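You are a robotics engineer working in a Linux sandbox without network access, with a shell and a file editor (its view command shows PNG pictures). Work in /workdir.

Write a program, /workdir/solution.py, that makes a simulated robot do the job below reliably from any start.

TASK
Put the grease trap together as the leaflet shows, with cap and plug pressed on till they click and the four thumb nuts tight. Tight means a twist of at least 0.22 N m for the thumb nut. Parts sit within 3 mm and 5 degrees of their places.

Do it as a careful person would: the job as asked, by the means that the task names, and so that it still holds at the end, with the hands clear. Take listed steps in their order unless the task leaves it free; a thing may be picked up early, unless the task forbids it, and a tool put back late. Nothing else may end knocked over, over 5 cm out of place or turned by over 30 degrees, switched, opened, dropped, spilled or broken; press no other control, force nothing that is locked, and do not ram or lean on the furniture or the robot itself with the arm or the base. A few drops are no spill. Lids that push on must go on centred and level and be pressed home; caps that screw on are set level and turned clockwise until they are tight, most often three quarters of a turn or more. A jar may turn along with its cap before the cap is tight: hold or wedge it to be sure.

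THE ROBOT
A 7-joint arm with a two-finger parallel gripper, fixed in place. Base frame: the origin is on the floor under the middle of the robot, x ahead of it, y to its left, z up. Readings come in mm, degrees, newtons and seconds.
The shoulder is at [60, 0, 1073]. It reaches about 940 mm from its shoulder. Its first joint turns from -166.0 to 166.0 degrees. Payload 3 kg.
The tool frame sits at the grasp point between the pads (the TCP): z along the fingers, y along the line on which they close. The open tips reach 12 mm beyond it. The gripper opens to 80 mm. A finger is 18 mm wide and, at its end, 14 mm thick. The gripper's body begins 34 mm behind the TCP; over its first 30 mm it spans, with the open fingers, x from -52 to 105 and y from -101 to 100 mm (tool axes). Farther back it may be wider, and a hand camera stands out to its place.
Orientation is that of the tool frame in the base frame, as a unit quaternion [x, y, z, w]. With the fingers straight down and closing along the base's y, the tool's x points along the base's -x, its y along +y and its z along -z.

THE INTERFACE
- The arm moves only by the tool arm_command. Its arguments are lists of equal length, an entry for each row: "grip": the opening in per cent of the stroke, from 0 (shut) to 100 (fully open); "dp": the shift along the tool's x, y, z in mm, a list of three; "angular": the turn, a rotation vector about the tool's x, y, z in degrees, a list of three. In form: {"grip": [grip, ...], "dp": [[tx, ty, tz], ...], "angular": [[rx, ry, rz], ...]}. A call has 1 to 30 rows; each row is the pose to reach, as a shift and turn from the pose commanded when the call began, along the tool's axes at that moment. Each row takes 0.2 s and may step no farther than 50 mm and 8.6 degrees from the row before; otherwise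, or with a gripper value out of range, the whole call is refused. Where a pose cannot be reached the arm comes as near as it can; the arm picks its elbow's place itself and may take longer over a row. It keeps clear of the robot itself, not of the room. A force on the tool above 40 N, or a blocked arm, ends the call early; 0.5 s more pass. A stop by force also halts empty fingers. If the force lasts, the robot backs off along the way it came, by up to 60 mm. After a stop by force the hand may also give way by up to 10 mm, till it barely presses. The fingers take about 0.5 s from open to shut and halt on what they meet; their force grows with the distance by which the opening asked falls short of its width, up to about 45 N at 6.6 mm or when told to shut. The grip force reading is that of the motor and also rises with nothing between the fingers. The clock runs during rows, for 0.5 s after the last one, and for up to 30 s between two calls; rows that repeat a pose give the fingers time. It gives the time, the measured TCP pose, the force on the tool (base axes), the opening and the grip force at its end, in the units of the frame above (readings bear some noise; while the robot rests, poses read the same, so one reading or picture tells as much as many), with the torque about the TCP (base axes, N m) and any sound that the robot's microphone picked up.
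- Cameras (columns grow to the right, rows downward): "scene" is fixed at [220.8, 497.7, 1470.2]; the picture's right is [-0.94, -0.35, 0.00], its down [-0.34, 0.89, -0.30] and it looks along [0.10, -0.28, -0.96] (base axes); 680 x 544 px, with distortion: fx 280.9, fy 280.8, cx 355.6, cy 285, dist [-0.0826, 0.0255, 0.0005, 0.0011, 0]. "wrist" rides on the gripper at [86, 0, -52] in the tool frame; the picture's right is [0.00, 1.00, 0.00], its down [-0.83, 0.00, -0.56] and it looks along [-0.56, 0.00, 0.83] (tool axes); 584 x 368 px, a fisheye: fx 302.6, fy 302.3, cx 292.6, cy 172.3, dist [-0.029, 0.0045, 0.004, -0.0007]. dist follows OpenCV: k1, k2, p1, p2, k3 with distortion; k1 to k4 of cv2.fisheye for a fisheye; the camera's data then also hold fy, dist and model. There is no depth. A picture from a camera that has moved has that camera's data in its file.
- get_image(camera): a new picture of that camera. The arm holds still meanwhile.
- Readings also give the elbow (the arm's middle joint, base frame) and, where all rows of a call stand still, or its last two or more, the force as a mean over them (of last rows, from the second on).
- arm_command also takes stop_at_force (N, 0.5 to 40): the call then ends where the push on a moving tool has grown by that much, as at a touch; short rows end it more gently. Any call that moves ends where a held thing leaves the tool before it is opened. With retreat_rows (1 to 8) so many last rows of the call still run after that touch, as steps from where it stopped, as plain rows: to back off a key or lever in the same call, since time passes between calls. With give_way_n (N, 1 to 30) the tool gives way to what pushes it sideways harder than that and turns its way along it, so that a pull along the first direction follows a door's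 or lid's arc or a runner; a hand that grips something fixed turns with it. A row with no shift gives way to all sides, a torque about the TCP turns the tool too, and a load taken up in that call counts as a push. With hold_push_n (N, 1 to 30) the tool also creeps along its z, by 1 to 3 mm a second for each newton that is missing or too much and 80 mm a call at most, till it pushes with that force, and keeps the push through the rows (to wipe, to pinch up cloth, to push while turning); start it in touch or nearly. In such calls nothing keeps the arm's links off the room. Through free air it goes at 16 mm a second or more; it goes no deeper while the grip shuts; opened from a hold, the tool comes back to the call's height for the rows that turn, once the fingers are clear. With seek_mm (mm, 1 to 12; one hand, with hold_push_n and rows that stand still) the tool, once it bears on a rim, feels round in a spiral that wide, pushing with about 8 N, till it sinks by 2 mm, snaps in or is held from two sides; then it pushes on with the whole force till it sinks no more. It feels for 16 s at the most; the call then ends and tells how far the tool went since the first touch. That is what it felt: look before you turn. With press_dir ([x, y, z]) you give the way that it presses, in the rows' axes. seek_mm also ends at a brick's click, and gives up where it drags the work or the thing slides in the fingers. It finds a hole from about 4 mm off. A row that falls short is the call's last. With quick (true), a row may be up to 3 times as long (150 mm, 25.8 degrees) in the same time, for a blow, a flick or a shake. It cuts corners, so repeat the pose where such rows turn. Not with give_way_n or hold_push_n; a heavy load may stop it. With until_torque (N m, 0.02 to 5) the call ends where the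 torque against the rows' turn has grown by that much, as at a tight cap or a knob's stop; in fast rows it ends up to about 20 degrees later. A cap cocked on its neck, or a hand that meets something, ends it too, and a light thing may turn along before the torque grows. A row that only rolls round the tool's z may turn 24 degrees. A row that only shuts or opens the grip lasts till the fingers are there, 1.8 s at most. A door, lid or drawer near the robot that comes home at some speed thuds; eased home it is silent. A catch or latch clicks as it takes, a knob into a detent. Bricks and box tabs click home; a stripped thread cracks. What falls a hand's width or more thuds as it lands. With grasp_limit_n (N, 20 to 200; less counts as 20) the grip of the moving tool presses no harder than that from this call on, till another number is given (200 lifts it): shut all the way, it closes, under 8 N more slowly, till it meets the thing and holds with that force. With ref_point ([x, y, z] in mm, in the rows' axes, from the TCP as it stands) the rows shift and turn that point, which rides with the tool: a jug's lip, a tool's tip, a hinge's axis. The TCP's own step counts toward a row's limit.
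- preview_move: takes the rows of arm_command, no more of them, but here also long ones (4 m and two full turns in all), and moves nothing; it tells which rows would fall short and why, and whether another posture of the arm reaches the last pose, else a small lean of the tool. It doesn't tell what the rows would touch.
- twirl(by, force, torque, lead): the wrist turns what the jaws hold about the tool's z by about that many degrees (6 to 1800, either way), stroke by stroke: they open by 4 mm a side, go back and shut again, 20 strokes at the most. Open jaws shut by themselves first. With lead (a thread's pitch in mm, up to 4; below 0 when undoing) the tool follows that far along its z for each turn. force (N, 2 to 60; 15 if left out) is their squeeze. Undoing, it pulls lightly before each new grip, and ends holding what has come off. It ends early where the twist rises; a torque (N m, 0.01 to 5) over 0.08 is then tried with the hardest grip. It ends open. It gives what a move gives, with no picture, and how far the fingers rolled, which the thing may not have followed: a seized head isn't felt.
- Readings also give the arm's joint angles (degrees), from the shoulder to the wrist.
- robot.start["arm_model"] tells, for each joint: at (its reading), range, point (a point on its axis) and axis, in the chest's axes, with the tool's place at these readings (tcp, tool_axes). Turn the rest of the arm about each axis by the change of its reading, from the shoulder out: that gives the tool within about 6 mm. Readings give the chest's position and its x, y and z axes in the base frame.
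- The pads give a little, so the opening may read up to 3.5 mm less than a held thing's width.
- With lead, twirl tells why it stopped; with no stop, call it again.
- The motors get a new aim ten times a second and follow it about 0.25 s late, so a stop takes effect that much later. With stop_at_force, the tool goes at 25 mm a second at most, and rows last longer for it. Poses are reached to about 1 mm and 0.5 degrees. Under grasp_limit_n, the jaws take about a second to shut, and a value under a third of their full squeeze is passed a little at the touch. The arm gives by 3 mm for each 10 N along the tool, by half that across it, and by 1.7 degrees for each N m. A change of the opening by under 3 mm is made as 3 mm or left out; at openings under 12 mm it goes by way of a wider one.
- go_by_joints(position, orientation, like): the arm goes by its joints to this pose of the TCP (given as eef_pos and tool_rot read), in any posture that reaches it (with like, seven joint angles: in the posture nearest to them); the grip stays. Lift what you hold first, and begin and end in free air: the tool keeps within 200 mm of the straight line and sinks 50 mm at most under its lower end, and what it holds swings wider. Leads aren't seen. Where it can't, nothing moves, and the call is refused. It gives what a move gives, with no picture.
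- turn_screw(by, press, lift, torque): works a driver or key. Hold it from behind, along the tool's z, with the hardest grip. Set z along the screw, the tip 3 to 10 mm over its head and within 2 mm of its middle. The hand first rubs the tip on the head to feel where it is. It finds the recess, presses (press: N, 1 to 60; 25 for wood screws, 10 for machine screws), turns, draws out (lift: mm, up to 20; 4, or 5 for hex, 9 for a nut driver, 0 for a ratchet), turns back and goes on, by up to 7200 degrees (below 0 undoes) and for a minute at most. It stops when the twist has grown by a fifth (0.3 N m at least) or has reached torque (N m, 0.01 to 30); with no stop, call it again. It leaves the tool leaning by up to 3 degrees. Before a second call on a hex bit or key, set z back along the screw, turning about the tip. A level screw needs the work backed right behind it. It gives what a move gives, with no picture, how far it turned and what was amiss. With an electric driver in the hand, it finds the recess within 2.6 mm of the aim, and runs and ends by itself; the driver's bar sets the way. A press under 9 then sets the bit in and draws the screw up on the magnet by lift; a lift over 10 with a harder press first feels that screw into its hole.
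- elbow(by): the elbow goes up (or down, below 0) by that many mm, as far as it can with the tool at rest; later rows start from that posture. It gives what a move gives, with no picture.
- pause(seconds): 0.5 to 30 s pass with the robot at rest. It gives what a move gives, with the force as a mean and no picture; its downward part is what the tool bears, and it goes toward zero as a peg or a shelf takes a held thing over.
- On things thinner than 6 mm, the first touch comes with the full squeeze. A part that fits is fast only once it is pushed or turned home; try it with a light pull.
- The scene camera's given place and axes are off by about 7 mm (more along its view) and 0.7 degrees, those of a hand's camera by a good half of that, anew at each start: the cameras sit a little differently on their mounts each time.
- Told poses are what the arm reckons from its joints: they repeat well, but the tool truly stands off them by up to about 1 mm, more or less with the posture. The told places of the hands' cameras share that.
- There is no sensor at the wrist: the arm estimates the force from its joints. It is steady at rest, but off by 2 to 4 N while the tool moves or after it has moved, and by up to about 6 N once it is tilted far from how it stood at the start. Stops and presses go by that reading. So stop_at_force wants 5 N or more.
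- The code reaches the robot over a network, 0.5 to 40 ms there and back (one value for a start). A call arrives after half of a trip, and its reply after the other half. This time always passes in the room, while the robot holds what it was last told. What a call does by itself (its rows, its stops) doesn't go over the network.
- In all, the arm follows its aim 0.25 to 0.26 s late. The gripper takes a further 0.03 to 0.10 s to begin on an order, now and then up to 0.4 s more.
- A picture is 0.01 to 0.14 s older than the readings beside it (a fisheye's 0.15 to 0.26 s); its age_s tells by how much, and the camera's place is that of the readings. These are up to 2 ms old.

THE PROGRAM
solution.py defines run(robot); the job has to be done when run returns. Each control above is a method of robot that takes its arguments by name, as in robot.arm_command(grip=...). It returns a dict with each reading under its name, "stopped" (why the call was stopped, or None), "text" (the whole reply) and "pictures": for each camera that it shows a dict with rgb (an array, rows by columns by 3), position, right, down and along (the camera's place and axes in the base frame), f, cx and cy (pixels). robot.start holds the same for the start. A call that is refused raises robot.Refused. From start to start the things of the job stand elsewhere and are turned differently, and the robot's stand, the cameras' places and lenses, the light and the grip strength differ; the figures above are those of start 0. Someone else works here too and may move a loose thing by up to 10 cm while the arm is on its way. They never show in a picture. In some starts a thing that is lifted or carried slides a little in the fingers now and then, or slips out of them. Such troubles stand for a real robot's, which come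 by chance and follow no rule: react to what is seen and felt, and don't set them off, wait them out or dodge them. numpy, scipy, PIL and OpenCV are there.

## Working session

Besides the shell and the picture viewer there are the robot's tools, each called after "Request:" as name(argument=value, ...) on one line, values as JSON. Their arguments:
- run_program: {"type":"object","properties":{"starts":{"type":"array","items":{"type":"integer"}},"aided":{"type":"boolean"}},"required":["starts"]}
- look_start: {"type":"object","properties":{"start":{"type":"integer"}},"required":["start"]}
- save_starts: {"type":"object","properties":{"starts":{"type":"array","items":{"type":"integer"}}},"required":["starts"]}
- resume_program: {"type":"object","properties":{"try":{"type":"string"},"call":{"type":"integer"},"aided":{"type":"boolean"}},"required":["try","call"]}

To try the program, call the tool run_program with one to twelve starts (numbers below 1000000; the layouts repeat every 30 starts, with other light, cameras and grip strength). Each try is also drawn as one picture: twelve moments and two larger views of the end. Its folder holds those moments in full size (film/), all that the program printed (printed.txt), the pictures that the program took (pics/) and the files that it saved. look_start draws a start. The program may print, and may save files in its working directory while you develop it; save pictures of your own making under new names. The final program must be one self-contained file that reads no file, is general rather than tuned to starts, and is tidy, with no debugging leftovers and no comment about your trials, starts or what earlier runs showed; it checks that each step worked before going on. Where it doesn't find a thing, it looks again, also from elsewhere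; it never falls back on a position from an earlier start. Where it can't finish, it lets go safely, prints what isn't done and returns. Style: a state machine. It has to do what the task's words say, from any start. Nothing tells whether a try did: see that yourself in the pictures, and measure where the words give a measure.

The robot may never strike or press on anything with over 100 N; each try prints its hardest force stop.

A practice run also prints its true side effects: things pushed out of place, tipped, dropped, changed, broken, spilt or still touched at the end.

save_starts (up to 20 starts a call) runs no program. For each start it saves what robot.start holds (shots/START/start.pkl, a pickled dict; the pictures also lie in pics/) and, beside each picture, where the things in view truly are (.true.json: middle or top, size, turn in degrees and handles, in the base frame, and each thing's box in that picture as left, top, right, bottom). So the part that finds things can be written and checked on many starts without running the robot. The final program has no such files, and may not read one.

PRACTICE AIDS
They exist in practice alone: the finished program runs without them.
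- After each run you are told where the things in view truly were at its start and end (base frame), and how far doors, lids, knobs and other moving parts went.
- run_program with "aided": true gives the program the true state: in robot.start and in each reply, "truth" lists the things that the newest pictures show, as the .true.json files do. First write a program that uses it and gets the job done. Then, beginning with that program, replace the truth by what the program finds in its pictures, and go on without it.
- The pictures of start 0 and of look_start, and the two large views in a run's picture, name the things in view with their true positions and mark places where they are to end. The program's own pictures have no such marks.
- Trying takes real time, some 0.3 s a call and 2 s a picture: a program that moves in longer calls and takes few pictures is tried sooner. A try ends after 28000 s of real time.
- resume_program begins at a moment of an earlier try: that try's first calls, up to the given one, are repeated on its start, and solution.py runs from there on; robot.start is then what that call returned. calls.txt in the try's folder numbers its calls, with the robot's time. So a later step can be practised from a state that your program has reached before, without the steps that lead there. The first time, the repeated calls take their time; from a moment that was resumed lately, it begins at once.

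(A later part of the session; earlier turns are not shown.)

```bash
cd /workdir; ls; wc -l src/*.py; cat src/e_plan.py
```

```text
dev
final.py
pics
runs
shots
solution.py
src
start0
tmp
   84 src/a_base.py
  296 src/b_view.py
  329 src/c_find.py
  163 src/d_arm.py
  541 src/e_plan.py
  549 src/f_job.py
 1962 total

# ---------------------------------------------------------------- the leaflet


@dataclass(eq=False)
class Step:
    kind: Kind
    seat: tuple              # where the part's foot belongs, in the trap's frame
    yaw: float = 0.0
    early: float = 0.0       # how far over its seat the part may stand before it is pressed or screwed home
    lean: float = 0.0        # how far it may be tilted on its way in
    tows: object = None      # the washer, if the pipe only serves to tow one
    thread: object = None    # how far the nut has been run down, if the step is to tighten it

    @property
    def hover(self):
        """How far over its seat the part is clear of the whole trap."""
        return STUD_Z + 19 - self.seat[2]

    def target(self, trap, yaw=0.0):
        return compose(trap, (np.array(self.seat, float), yawed(self.yaw + yaw)))


def leaflet(trap):
    """The steps in their order. The studs go crosswise, the farthest first, while there is most choice of parts."""
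    studs = np.array(sorted(STUDS, key=lambda stud: -apart(carry(trap, (*stud, 0)), SHOULDER)))[[0, 3, 1, 2]]
    return [Step(SCREEN, (-46.3, 0, FLOOR_Z), 90), Step(WEIR, (6.2, 0, FLOOR_Z), 90), Step(SCUM, (57.8, 0, FLOOR_Z), 90),
            Step(BASKET, (-92.7, 0, LEDGE_Z), 90, lean=6.0), Step(PIPE, (SOCKET[0], 0, FLOOR_Z), early=20.0),
            Step(CAP, (SOCKET[0], 0, 117.5), early=3.0), Step(LID, (0, 0, LID_Z)), Step(PLUG, (PLUG_X, 0, 151.3), early=1.2),
            *[Step(WASHER, (*stud, 157.0)) for stud in studs], *[Step(NUT, (*stud, 166.0), early=7.3) for stud in studs]]


# ---------------------------------------------------------------- where the loose things are


SURE = 0.35                  # the belief at which a thing counts as found


@dataclass(eq=False)
class Thing:
    kind: Kind
    pose: tuple
    belief: float = 0.0      # grows with each sighting, fades when it should have been seen
    distance: float = 1e4    # from the camera when its pose was measured
    visits: int = 0
    failed: list = field(default_factory=list)    # the hand's poses in grasps that came to nothing

    @property
    def middle(self):
        return middle_of(self.kind, self.pose)

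    @property
    def fallen(self):
        return tilt(self.pose) > FALLEN

    @property
    def level(self):
        """The height of what it rests on."""
        return (ON_LID if self.middle[2] > ON_LID else TABLE) if self.fallen else self.pose[0][2]

    def covers(self, points, margin=1.0):
        return np.all(np.abs(carry(inverse(self.pose), points)[..., :2]) < self.kind.extent[1, :2] + margin, axis=-1)

    def confirm(self, views, astray):
        """Measures its pose in pictures from several sides, upright unless it is astray; False if they don't show it."""
        kind = self.kind
        fit = fit_part(kind, views, standing(*self.middle[:2], z=self.level) if self.fallen else self.pose, 6.0)
        if astray and kind.tilts and fit.support < 0.9:
            lying = fit_fallen(kind, views, self.middle, bearing(self.pose[1][:, 2]), self.level)
            fit = lying if lying.support > max(fit.support + 0.05, 0.55) else fit
            leaning = fit_part(kind, views, fit.pose, 3.0, 4.0, 12.0, (7, 5, 4, 2.5))
            sunk = carry(leaning.pose, kind.body)[:, 2].min() < self.level - 4
            fit = leaning if leaning.support > max(fit.support + 0.15, 0.75) and not sunk else fit
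        if astray and kind.period and (fit.support < 0.7 or tilt(self.pose) > 0.1):
            leaning = fit_askew(kind, views, self.pose)
            fit = leaning if tilt(leaning.pose) < FALLEN and leaning.support > fit.support + 0.05 else fit
        self.visits += 1
        if fit.support < 0.5 or fit.shown < 0.3:
            self.belief *= 0.2
            return False
        self.pose, self.belief, self.distance = fit.pose, 1.5, 400.0
        return True


@dataclass
class Bench:
    trap: tuple = None
    things: list = field(default_factory=list)
    done: list = field(default_factory=list)      # the steps whose parts are fitted
    astray: set = field(default_factory=set)      # the kinds that may have fallen over, or onto the lid
    vacant: list = field(default_factory=list)    # things as they stood before they were taken
    last_foot: np.ndarray = None                  # where the foot was of the part that left the hand last

    def wanted(self, kind):
        return kind.count - sum(step.kind is kind for step in self.done)

    def ranked(self, kind):
        return sorted((thing for thing in self.things if thing.kind is kind), key=lambda thing: -thing.belief)

    def found(self, kind):
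        return [thing for thing in self.ranked(kind)[:self.wanted(kind)] if thing.belief > SURE]

    def assembly(self):
        return np.vstack([carry(self.trap, TRAP.body), *(carry(step.target(self.trap), step.kind.body) for step in self.done)])

    def obstacles(self, but=None):
        """Points on all that is in the way, or in the way of taking this thing."""
        loose = [carry(thing.pose, thing.kind.body) for kind in PARTS for thing in self.found(kind) if thing is not but]
        rack = [carry(thing.pose, RACK) for thing in self.vacant + self.things if thing.kind in PLATES and thing.belief > SURE]
        points = np.vstack([self.assembly(), *loose, *([] if but and but.kind in PLATES else rack)])
        return points[(points[:, 2] > but.level + 1) & ~but.covers(points)] if but in self.things else points

    def hides(self, eye, point):
        """Whether the trap stands between the eye and a point on the bench."""
        heights = np.linspace(point[2], max(ON_LID, point[2]), 8)[:, None]
        sight = carry(inverse(self.trap), point + (eye - point) * (heights - point[2]) / (eye[2] - point[2]))
        return bool(np.all(np.abs(sight[1:, :2]) < (RIM_X + 10, RIM_Y + 10), axis=1).any()
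                    or not self.wanted(LID) and np.all(np.abs(sight[-1, :2]) < (LID_X + 10, LID_Y + 10)))

    def in_sight(self, view, thing):
        top = thing.middle + UP * thing.kind.height / 2
        way, length = unit(top - view.eye), np.linalg.norm(top - view.eye)
        if way[2] > -0.6 or not view.shows(view.project(carry(thing.pose, thing.kind.body))).all():
            return False
        offset = self.obstacles(thing) - view.eye
        return not np.any((offset @ way < length) & (np.linalg.norm(np.cross(offset, way), axis=1) < 20))

    def possible(self, thing):
        """Whether a loose thing can be where it seems to be."""
        offset = np.abs(carry(inverse(self.trap), thing.middle)[:2])
        if thing.level > ON_LID - 5:
            seats = [step.target(self.trap)[0] for step in self.done if step.kind is thing.kind]
            return np.all(offset < (LID_X, LID_Y)) and all(apart(seat, thing.middle) > 15 for seat in seats)
        hosts = [host for kind in (LID, BASKET) for host in self.found(kind) if host is not thing]
        if thing.kind not in PLATES and any(place.covers(thing.middle, 20) for place in self.vacant if place.kind in PLATES):
            return False
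        return np.any(offset > (RIM_X, RIM_Y)) and not any(host.belief > 1 and host.covers(thing.middle) for host in hosts)

    def note(self, view):
        """Takes in what a picture shows of the parts that are still wanted."""
        for kind in filter(self.wanted, PARTS):
            astray, seen = kind in self.astray, []
            levels = [kind.foot] + [ON_LID] * (astray and not self.wanted(LID))
            for pose, score in [sighting for z in levels for sighting in sightings(kind, view, z, fallen=astray)]:
                new = Thing(kind, pose)
                same = [t for t in self.ranked(kind) if np.linalg.norm(t.middle - new.middle) < max(14, kind.size / 3)]
                thing = same[0] if same else new
                self.things += [] if same else [thing]
                thing.belief = min(thing.belief + score - 0.25, 1.5)
                distance = np.linalg.norm(pose[0] - view.eye) / score
                if distance < 1.3 * thing.distance:
                    thing.pose, thing.distance = pose, distance
                seen.append(thing)
            for thing in self.ranked(kind):
                if thing not in seen and self.in_sight(view, thing):
                    thing.belief = 0.5 * thing.belief - 0.05
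        self.things = [thing for thing in self.things if thing.belief > 0 and self.possible(thing)]

    def taken(self, thing):
        self.things = [other for other in self.things if np.linalg.norm(other.middle - thing.middle) > 20]
        if thing.level == thing.kind.foot and not thing.fallen:
            self.vacant.append(replace(thing))


# ---------------------------------------------------------------- planning grasps

ROOMY = 12.0                 # clearance beyond which more is no better
OVER_ALL = TABLE + 205.0     # nothing of the job reaches this high
HOVER = 50.0                 # over a grasp, for the last look
HOPELESS, DETOUR = 300.0, 40.0    # costs: of what can't be done, and of setting a part down on the way
SPINS = np.arange(-95.0, 190.0, 5.0)
JAW_PLAY = 12.0              # how much wider than a part the jaws open for it


def hand_boxes(gap):
    """The gripper, the way that its jaws shut and its camera as boxes (low corner, high corner) in the tool's frame."""
    boxes = [((-26, -103, -126), (26, 103, -34)), ((-52, -19, -98), (105, 19, -39)), ((-33, -35, -110), (33, 35, -45)),
             ((-45, -45, -200), (45, 45, -105)), ((-26, -92, -150), (26, 0, -126))]
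    inner = max(gap - JAW_PLAY, 0.0) / 2
    for thick, back, front in ((15, -4, 12), (21, -20, -4), (27, -34, -20)):
        boxes += [((-10, inner, back), (10, gap / 2 + thick, front)), ((-10, -gap / 2 - thick, back), (10, -inner, front))]
    return np.array(boxes, float)


BODY_CORNERS = np.vstack([corners(*box) for box in hand_boxes(0)[:2]])


def box_distance(boxes, pose, points):
    """How far the nearest point is from boxes that stand at a pose; below zero if it is inside."""
    local = carry(inverse(pose), points).T
    beyond = np.abs(local[:, None] - boxes.mean(1).T[..., None]) - np.ptp(boxes, axis=1).T[..., None] / 2
    deepest = beyond.max(0).min(initial=ROOMY)
    return deepest if deepest < 0 else np.sqrt((np.maximum(beyond, 0) ** 2).sum(0).min(initial=ROOMY ** 2))


def forearm_distance(pose, points):
    """How far the nearest point is from the wrist and the forearm, which stands out to its left."""
    down = pose[1][:, 2]
    back = pose[0] - WRIST_BACK * down
    left = unit(np.cross(down, SHOULDER - back))
    inward = np.cross(left, down)
    wrist = back + WRIST_SIDE * inward
    span = np.linalg.norm(SHOULDER - wrist)
    rise = np.degrees(np.arccos(min((FOREARM ** 2 + span ** 2 - UPPER_ARM ** 2) / (2 * FOREARM * span), 1.0))) + 10
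    forearm = turn(left * rise) @ unit(SHOULDER - wrist)
    offset = points[points[:, 2] > min(back[2], wrist[2]) - 110] - wrist
    beside, least = offset @ left, ROOMY
    flat = offset - beside[:, None] * left
    for way, length, right_end, left_end in ((forearm, 200, 20, 138), (-inward, WRIST_SIDE, -56, 56)):
        radial = np.linalg.norm(flat - np.clip(flat @ way, 0, length)[:, None] * way, axis=1) - 54
        beyond = np.array([radial, np.maximum(right_end - beside, beside - left_end)])
        least = np.where(beyond.max(0) < 0, beyond.max(0), np.hypot(*np.maximum(beyond, 0))).min(initial=least)
    tube = offset - np.clip(offset @ forearm, 120, 380)[:, None] * forearm
    return min(least, np.linalg.norm(tube, axis=1).min(initial=1e3) - 60)


def clearance(poses, gap, points, kind=None, held=None, floor=TABLE):
    """The least distance between the points and the hand, the wrist and what is held, over these poses."""
    boxes = hand_boxes(gap)
    least = min(ROOMY, carry(poses[0], BODY_CORNERS)[:, 2].min() - floor)
    spread = np.hypot(*(points - poses[0][0]).T[:2])
    for pose in poses:
        drift = apart(pose[0], poses[0][0])
        if held:
            part = compose(pose, held)
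            near = points[(spread < drift + kind.size + 70) & (points[:, 2] > part[0][2] - 40)]
            least = min(least, box_distance(kind.extent[None], part, near))
        near = points[(spread < drift + 190) & (points[:, 2] > pose[0][2] - 30)]
        least = min(least, box_distance(boxes, pose, near))
        least = min(least, forearm_distance(pose, points))
        if least < -8:
            break
    return least


def crowding(room):
    return (ROOMY - room) ** 2 / 8 + (60.0 if room < 1.5 else 0.0)


def strain(pose):
    """A cost for standing at the end of the arm's reach or of the wrist's turn."""
    if not in_reach(pose):
        return HOPELESS
    spin = to_polar(pose)[3]
    return 0.3 * max(wrist_distance(pose) - 700, 0.0) + 0.01 * abs(spin - 10) + 0.5 * max(abs(spin - 45) - 145, 0.0)


@dataclass
class Grasp:
    thing: Thing
    turn: float              # the hand's heading, counted from the thing's x if it has one
    pitch: float = 0.0
    roll: float = 0.0
    offset: float = 0.0
    slant: float = 0.0       # 0 if the way in and out is upright, 1 if it runs along the fingers
    swerve: float = 0.0      # how much that way leads to the hand's left
    aside: bool = False      # the thing has to be set down and taken again before it can be fitted

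    def pose(self, aligned=False):
        """The hand's pose; aligned leaves out the roll, which the thing follows once it is gripped."""
        thing, kind, lean = self.thing, self.thing.kind, np.radians([self.pitch, self.roll])
        heading = self.turn + (bearing(thing.pose[1][:, 0]) if kind.period else 0.0)
        aim = carry(thing.pose, UP * (kind.waist if thing.fallen else kind.hold)) + yawed(heading)[:, 0] * self.offset
        dip = 12 * np.cos(lean).prod() + np.abs(np.sin(lean)) @ [9.0, (kind.width + JAW_PLAY) / 2 + 15]
        return (at_height(aim, max(aim[2], thing.level + (2.0 if thing.fallen else kind.floor) + dip)),
                hand_axes(heading, self.pitch, 0.0 if aligned else self.roll))

    def held(self):
        """The thing's pose in the tool's frame. The jaws take out a lean; a round thing counts as turned like the hand."""
        pose, kind = self.thing.pose, self.thing.kind
        if not self.thing.fallen:
            length = pose[1][:, 0] if kind.period else yawed(self.turn)[:, 0]
            across = unit(np.cross(UP, length))
            axes = np.column_stack([length, across, np.cross(length, across)])
            pose = carry(pose, UP * kind.hold) - axes[:, 2] * kind.hold, axes
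        return compose(inverse(self.pose(aligned=True)), pose)

    def way_out(self, low=0.0, high=None):
        """The hand's poses from one height over the grasp to another, by default till all is cleared."""
        place, axes = self.pose()
        high = max(OVER_ALL - self.thing.level, HOVER) if high is None else high
        drift = self.slant * (axes[:, 2] / axes[2, 2] - UP) + self.swerve * at_height(axes[:, 1], 0.0)
        return [drawn_in((place + UP * rise + drift * max(rise - 10, 0.0), axes))
                for rise in np.linspace(low, high, int((high - low) / 18) + 2)]

    def room(self, way, points):
        return clearance(way, self.thing.kind.width + JAW_PLAY, points, self.thing.kind, self.held(), self.thing.level)

    def righting(self):
        """The tilt that is left when the hand's pitch has brought the thing nearest to upright, and that pitch."""
        axis = yawed(-self.turn) @ self.thing.pose[1][:, 2]
        upright = self.pitch + np.degrees(np.arctan2(axis[0], axis[2]))
        pitches = range(-56, 47, 2) if self.thing.kind is PIPE else range(-46, 27, 2)
        return min((abs(wrap(upright - pitch)), pitch) for pitch in pitches)


def hand_at(step, trap, held, yaw, over=0.0):
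    """The hand's pose when the part is so far over its seat, tilted no more than the arm's length asks for."""
    place, axes = shifted(step.target(trap, yaw), UP * over)
    for lean in np.arange(0.0, step.lean + 0.1, 0.5):
        pose = compose((place, turn(-lean * yawed(azimuth(place))[:, 1]) @ axes), inverse(held))
        if wrist_distance(pose) < WRIST_FAR - 3:
            break
    return pose


def longest_run(flags):
    best, first = (0, 0), 0
    for k, flag in enumerate(flags):
        first = first if flag else k + 1
        best = max(best, (first, k + 1), key=lambda run: run[1] - run[0])
    return best


def plan_placing(step, bench, held, earlier=None):
    """The cost of setting a part that is held like this, and the turns about its seat to use, the first one first."""
    kind, seat, points = step.kind, step.target(bench.trap), bench.assembly()
    points = points[points[:, 2] > seat[0][2] + 1]
    yaws = np.arange(0, 360, kind.period) if kind.period else azimuth(seat[0]) + SPINS[::-1] - bearing(seat[1][:, 0])
    costs = np.zeros(len(yaws))
    for k, yaw in enumerate(yaws):
        way = [hand_at(step, bench.trap, held, yaw, step.early + over) for over in (0, 15, 30)]
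        cost = max(strain(way[0]), strain(hand_at(step, bench.trap, held, yaw, step.hover)))
        costs[k] = cost + crowding(clearance(way, kind.width + JAW_PLAY, points)) if cost < HOPELESS else cost
    if kind is not NUT:
        best = np.argmin(costs + (0.0 if earlier is None else 0.1 * np.abs(wrap(yaws - earlier))))
        return costs[best], yaws[[best]]
    first, last = longest_run(costs < 40)
    return (np.mean(costs[first:last]) + 300 / (last - first), yaws[first:last]) if last - first > 10 else (HOPELESS, yaws)


def turns_for(thing):
    """The headings of the hand that a thing's shape leaves open."""
    if thing.kind.period:
        return 0.0, 180.0
    if thing.fallen and tilt(thing.pose) < 150:
        return bearing(thing.pose[1][:, 2]) + np.array([0.0, 180.0])
    return azimuth(thing.pose[0]) + np.arange(-100, 201, 10)


def best_grasp(bench, things, leans, further_cost):
    """The cheapest of the grasps with these leans, (cost, pitch, roll, offset), and a clear way; or None."""
    least, best = HOPELESS, None
    obstacles = {thing: bench.obstacles(thing) for thing in things}
    for lean_cost, *lean in sorted(leans):
        for thing in things if lean_cost < least else []:
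            for cost, turn_ in sorted((lean_cost + strain(Grasp(thing, t, *lean).pose()), t) for t in turns_for(thing)):
                grasp = Grasp(thing, turn_, *lean)
                if cost >= least:
                    break
                cost += further_cost(grasp) + 10 * max(1.0 - thing.belief, 0.0)
                cost += 25 * sum(angle_between(grasp.pose(), pose) < 15 for pose in thing.failed)
                bound = cost + crowding(grasp.room([grasp.pose()], obstacles[thing])) if cost < least else cost
                for slant, swerve in [(s, w) for w in (0, 0.3, -0.3) for s in ((0, 1) if any(lean[:2]) else (0,))]:
                    grasp = Grasp(thing, turn_, *lean, slant, swerve)
                    way = grasp.way_out() if bound < least - 0.5 else []
                    if way and all(wrist_distance(pose) >= WRIST_NEAR for pose in way):
                        total = cost + crowding(grasp.room(way, obstacles[thing])) + 10 * abs(swerve)
                        least, best = (total, grasp) if total < least else (least, best)
    return best


def plan_grasp(step, bench, things):
    """The best way to take one of these things so that it can be set in its place, if need be by way of the bench."""
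    kind, known = step.kind, {}
    if things[0].fallen:
        return plan_righting(bench, things[0])

    def placing_cost(grasp):
        key = grasp.pitch, grasp.roll, grasp.offset, grasp.turn if kind.period else 0
        if key not in known:
            own_room = box_distance(hand_boxes(0)[:2], inverse(grasp.held()), kind.body)
            height = grasp.pose()[0][2] - grasp.thing.level
            overlap = kind.height + 12 - height - kind.width / 2 * abs(np.sin(np.radians(grasp.roll)))
            askew = grasp.roll and not kind.period
            cost = HOPELESS if askew else plan_placing(step, bench, grasp.held())[0]
            aside = not kind.period and cost > DETOUR
            known[key] = crowding(own_room) + (HOPELESS if grasp.roll and overlap < 5 else DETOUR if aside else cost), aside
        return known[key]

    offsets = np.linspace(-kind.leeway, kind.leeway, 7) if kind.leeway else [0.0]
    leans = [(0.5 * abs(p) + 1.5 * abs(r) + 6 * abs(o) / max(kind.leeway, 1), p, r, o)
             for p in range(-44, 45 if step.tows else 29, 4) for r in range(-18, 19, 3) for o in offsets]
    best = best_grasp(bench, [t for t in things if not t.fallen], leans, lambda grasp: placing_cost(grasp)[0])
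    return best and replace(best, aside=placing_cost(best)[1])


def plan_righting(bench, thing):
    """The grasp across a fallen part that lets the hand turn it farthest towards upright."""
    if thing.kind is PIPE and bench.last_foot is not None:    # its ends look alike, but it topples away from its foot
        flipped = compose(thing.pose, (UP * PIPE.height, turn([0, 180, 0])))
        thing.pose = min(thing.pose, flipped, key=lambda pose: apart(pose[0], bench.last_foot))
    leans = [(0.1 * abs(p) + 1.5 * abs(r), p, r, 0.0) for p in range(-46, 27, 4) for r in (0, -6, 6)]
    best = best_grasp(bench, [thing], leans, lambda grasp: grasp.righting()[0] + 0.1 * abs(grasp.righting()[1]))
    return best and replace(best, aside=True)


def narrowness(place, points):
    """A cost for using a place that has come free; those of the large parts lie well within the bench."""
    point = place.pose[0]
    return (crowding(min(np.hypot(*(points - point).T[:2]).min() / 10, ROOMY)) + 6.0 * (place.kind.size < 50)
            + strain((point + UP * 15, hand_axes(azimuth(point)))) / 10)


def plan_set_down(bench, grasp):
    """Where to put down what is held: a round part on the roomiest place that has come free, others where they were."""
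    kind, points = grasp.thing.kind, bench.obstacles()
    if kind.period:
        return grasp
    costs = {Thing(kind, standing(*place.pose[0][:2]), 1.0, failed=place.failed): narrowness(place, points)
             for place in bench.vacant if place.kind not in PLATES}
    pitch = grasp.righting()[1] if grasp.thing.fallen else grasp.pitch
    return best_grasp(bench, list(costs), [(0.0, pitch, 0.0, 0.0)], lambda other: costs[other.thing]) or grasp


def awkwardness(bench, washer):
    """A cost for taking this washer once the lid is on."""
    later = replace(bench, done=leaflet(bench.trap)[:-2 * len(STUDS)], things=bench.things + [washer])
    grasp = best_grasp(later, [washer], [(0.1 * abs(p), p, 0.0, 0.0) for p in (0, 8, 16)], lambda grasp: 0.0)
    return crowding(grasp.room(grasp.way_out(), later.obstacles(washer))) + 0.1 * abs(grasp.pitch) if grasp else HOPELESS


def plan_towing(bench, washer, hand, held):
    """The hand's poses while the pipe draws a washer, in a line or a bow, to a place where it will be easy to take."""
    (start, axes), points = compose(hand, held), bench.obstacles(washer)
    least, best = HOPELESS, [hand]
    for length in range(40, 270, 20):
        for shift in [yawed(azimuth(start) + way)[:, 0] * length for way in range(90, 271, 6)]:
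            options = []
            for spin, bow in [(s, b) for s in (0, 20, -20) for b in (0, 0.2, -0.2)]:
                poses = [compose((start + shift * share + np.cross(UP, shift) * bow * np.sin(np.pi * share),
                                  yawed(spin * share) @ axes), inverse(held)) for share in np.linspace(0, 1, length // 15 + 1)]
                cost = length / 40 + 5 * abs(bow) + max(map(strain, poses))
                room = clearance(poses[::-1], PIPE.width, points, PIPE, held) if cost < least else 0.0
                options.append((cost + crowding(room), poses))
            cost, poses = min(options, key=lambda option: option[0])
            if cost < min(least, 25):
                cost += awkwardness(bench, Thing(WASHER, standing(*(start + shift)[:2]), 1.5))
                least, best = (cost, poses) if cost < least else (least, best)
    return best


def plan_press(step, bench, gap):
    """The hand's pose when its finger tips rest on the part and that is home."""
    top = step.target(bench.trap)[0] + UP * step.kind.height
    points = bench.assembly()
    options = []
    for pitch in (0.0, 4.0, 8.0, 12.0):
        for spin in SPINS[::2]:
            axes = hand_axes(azimuth(top) + spin, pitch)
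            pose = top - 12 * axes[:, 2] + UP * 9 * np.sin(np.radians(pitch)), axes
            options.append((pitch + strain(pose) + crowding(clearance([pose], gap, points)), pose))
    return min(options, key=lambda option: option[0])[1]


# ---------------------------------------------------------------- screwing a nut down

THREAD_PITCH = 1.25
LOOSE_RUN, SNUG_RUN = 1750.0, 2130.0    # degrees turned when a nut is well over its washer, and just on it
FULL_RUN = 2450.0            # by then it has to be down
TIGHT = 0.42                 # N m; well over the 0.22 asked for, as the torque is only estimated


class Thread:
    """Turns a held nut down its stud in strokes, between the first and the last of the given angles."""

    def __init__(self, arm, held, angles, seat_height):
        self.arm, self.held, self.seat_height = arm, held, seat_height
        self.first, self.last = angles[0], angles[-1]
        self.foot, self.angle = at_height(compose(arm.pose, held)[0], seat_height + 6.8), self.first
        self.turned, self.tight = 0.0, False
        self.idle = [arm.twist]      # torque readings while the nut runs freely

    def hand(self, angle):
        """The hand's pose at an angle about the stud; with the jaws shut it follows the thread."""
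        fall = 0.0 if self.arm.gap else (self.angle - angle) * THREAD_PITCH / 360
        return compose((at_height(self.foot, max(self.foot[2] - fall, self.seat_height)), yawed(angle)), inverse(self.held))

    def swing(self, angle, step, **options):
        angles = np.linspace(self.angle, angle, int(np.ceil(abs(angle - self.angle) / step)) + 1)[1:]
        stopped = self.arm.send([self.hand(a) for a in (*angles, angle)], quick=step > 8, **options)
        if stopped:
            angle += wrap(bearing(compose(self.arm.pose, self.held)[1][:, 0]) - angle, -60.0 if angle < self.angle else -300.0)
        self.turned += 0.0 if self.arm.gap else self.angle - angle
        self.foot, self.angle = compose(self.hand(angle), self.held)[0], angle
        return stopped

    def regrip(self, angle):
        self.arm.grip(NUT.width + JAW_PLAY)
        self.swing(angle, 22.0)
        self.arm.grip(0.0)

    def load(self):
        return self.arm.twist - np.median(self.idle)

    def stroke(self, most, step, torque):
        """Turns on by so much at most; tells whether the torque has stopped it."""
        if self.angle - self.last < 10:
            self.regrip(self.first)
        return bool(self.swing(max(self.angle - most, self.last), step, until_torque=torque))

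    def run_down(self, total):
        """Turns the nut till it has gone round by so much; False if it hasn't taken the thread, or jams on it."""
        while self.turned < total - 10:
            if self.stroke(total - self.turned, 15.0 if self.turned else 8.0, 0.6):
                if self.proves_tight():
                    return self.turned > LOOSE_RUN - 400
            else:
                self.idle.append(self.arm.twist)
            if compose(self.arm.pose, self.held)[0][2] > self.seat_height + 9.4:
                return False
        return True

    def turn_on(self):
        """One round's share: brings a loose nut down on its washer, or turns a snug one tight."""
        if self.turned < SNUG_RUN - 10:
            return self.run_down(SNUG_RUN)
        while not self.tight and self.turned < FULL_RUN + 700:
            felt = self.stroke(140.0, 5.0, 0.5) or self.load() > 0.2 or self.turned > FULL_RUN
            self.tight = felt and self.proves_tight()
        return self.tight

    def proves_tight(self):
        """Turns on in small steps till the torque is surely high enough, or the pads slip on a tight nut."""
        loads = []
        while len(loads) < 24:
            if self.angle - self.last < (3 if loads else 30):
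                self.regrip(self.first)
            self.swing(self.angle - 3, 3.0)
            loads.append(self.load())
            if len(loads) >= 3 and np.mean(loads[-3:]) > TIGHT:
                return True
            if len(loads) == 5 and np.mean(loads) < 0.1:
                return False
        return np.convolve(loads, np.full(6, 1 / 6), "valid").max() > 0.33

    def undo(self):
        while self.turned > 1:
            if self.first - self.angle < 10:
                self.regrip(self.last)
            self.swing(self.first, 8.0)
```

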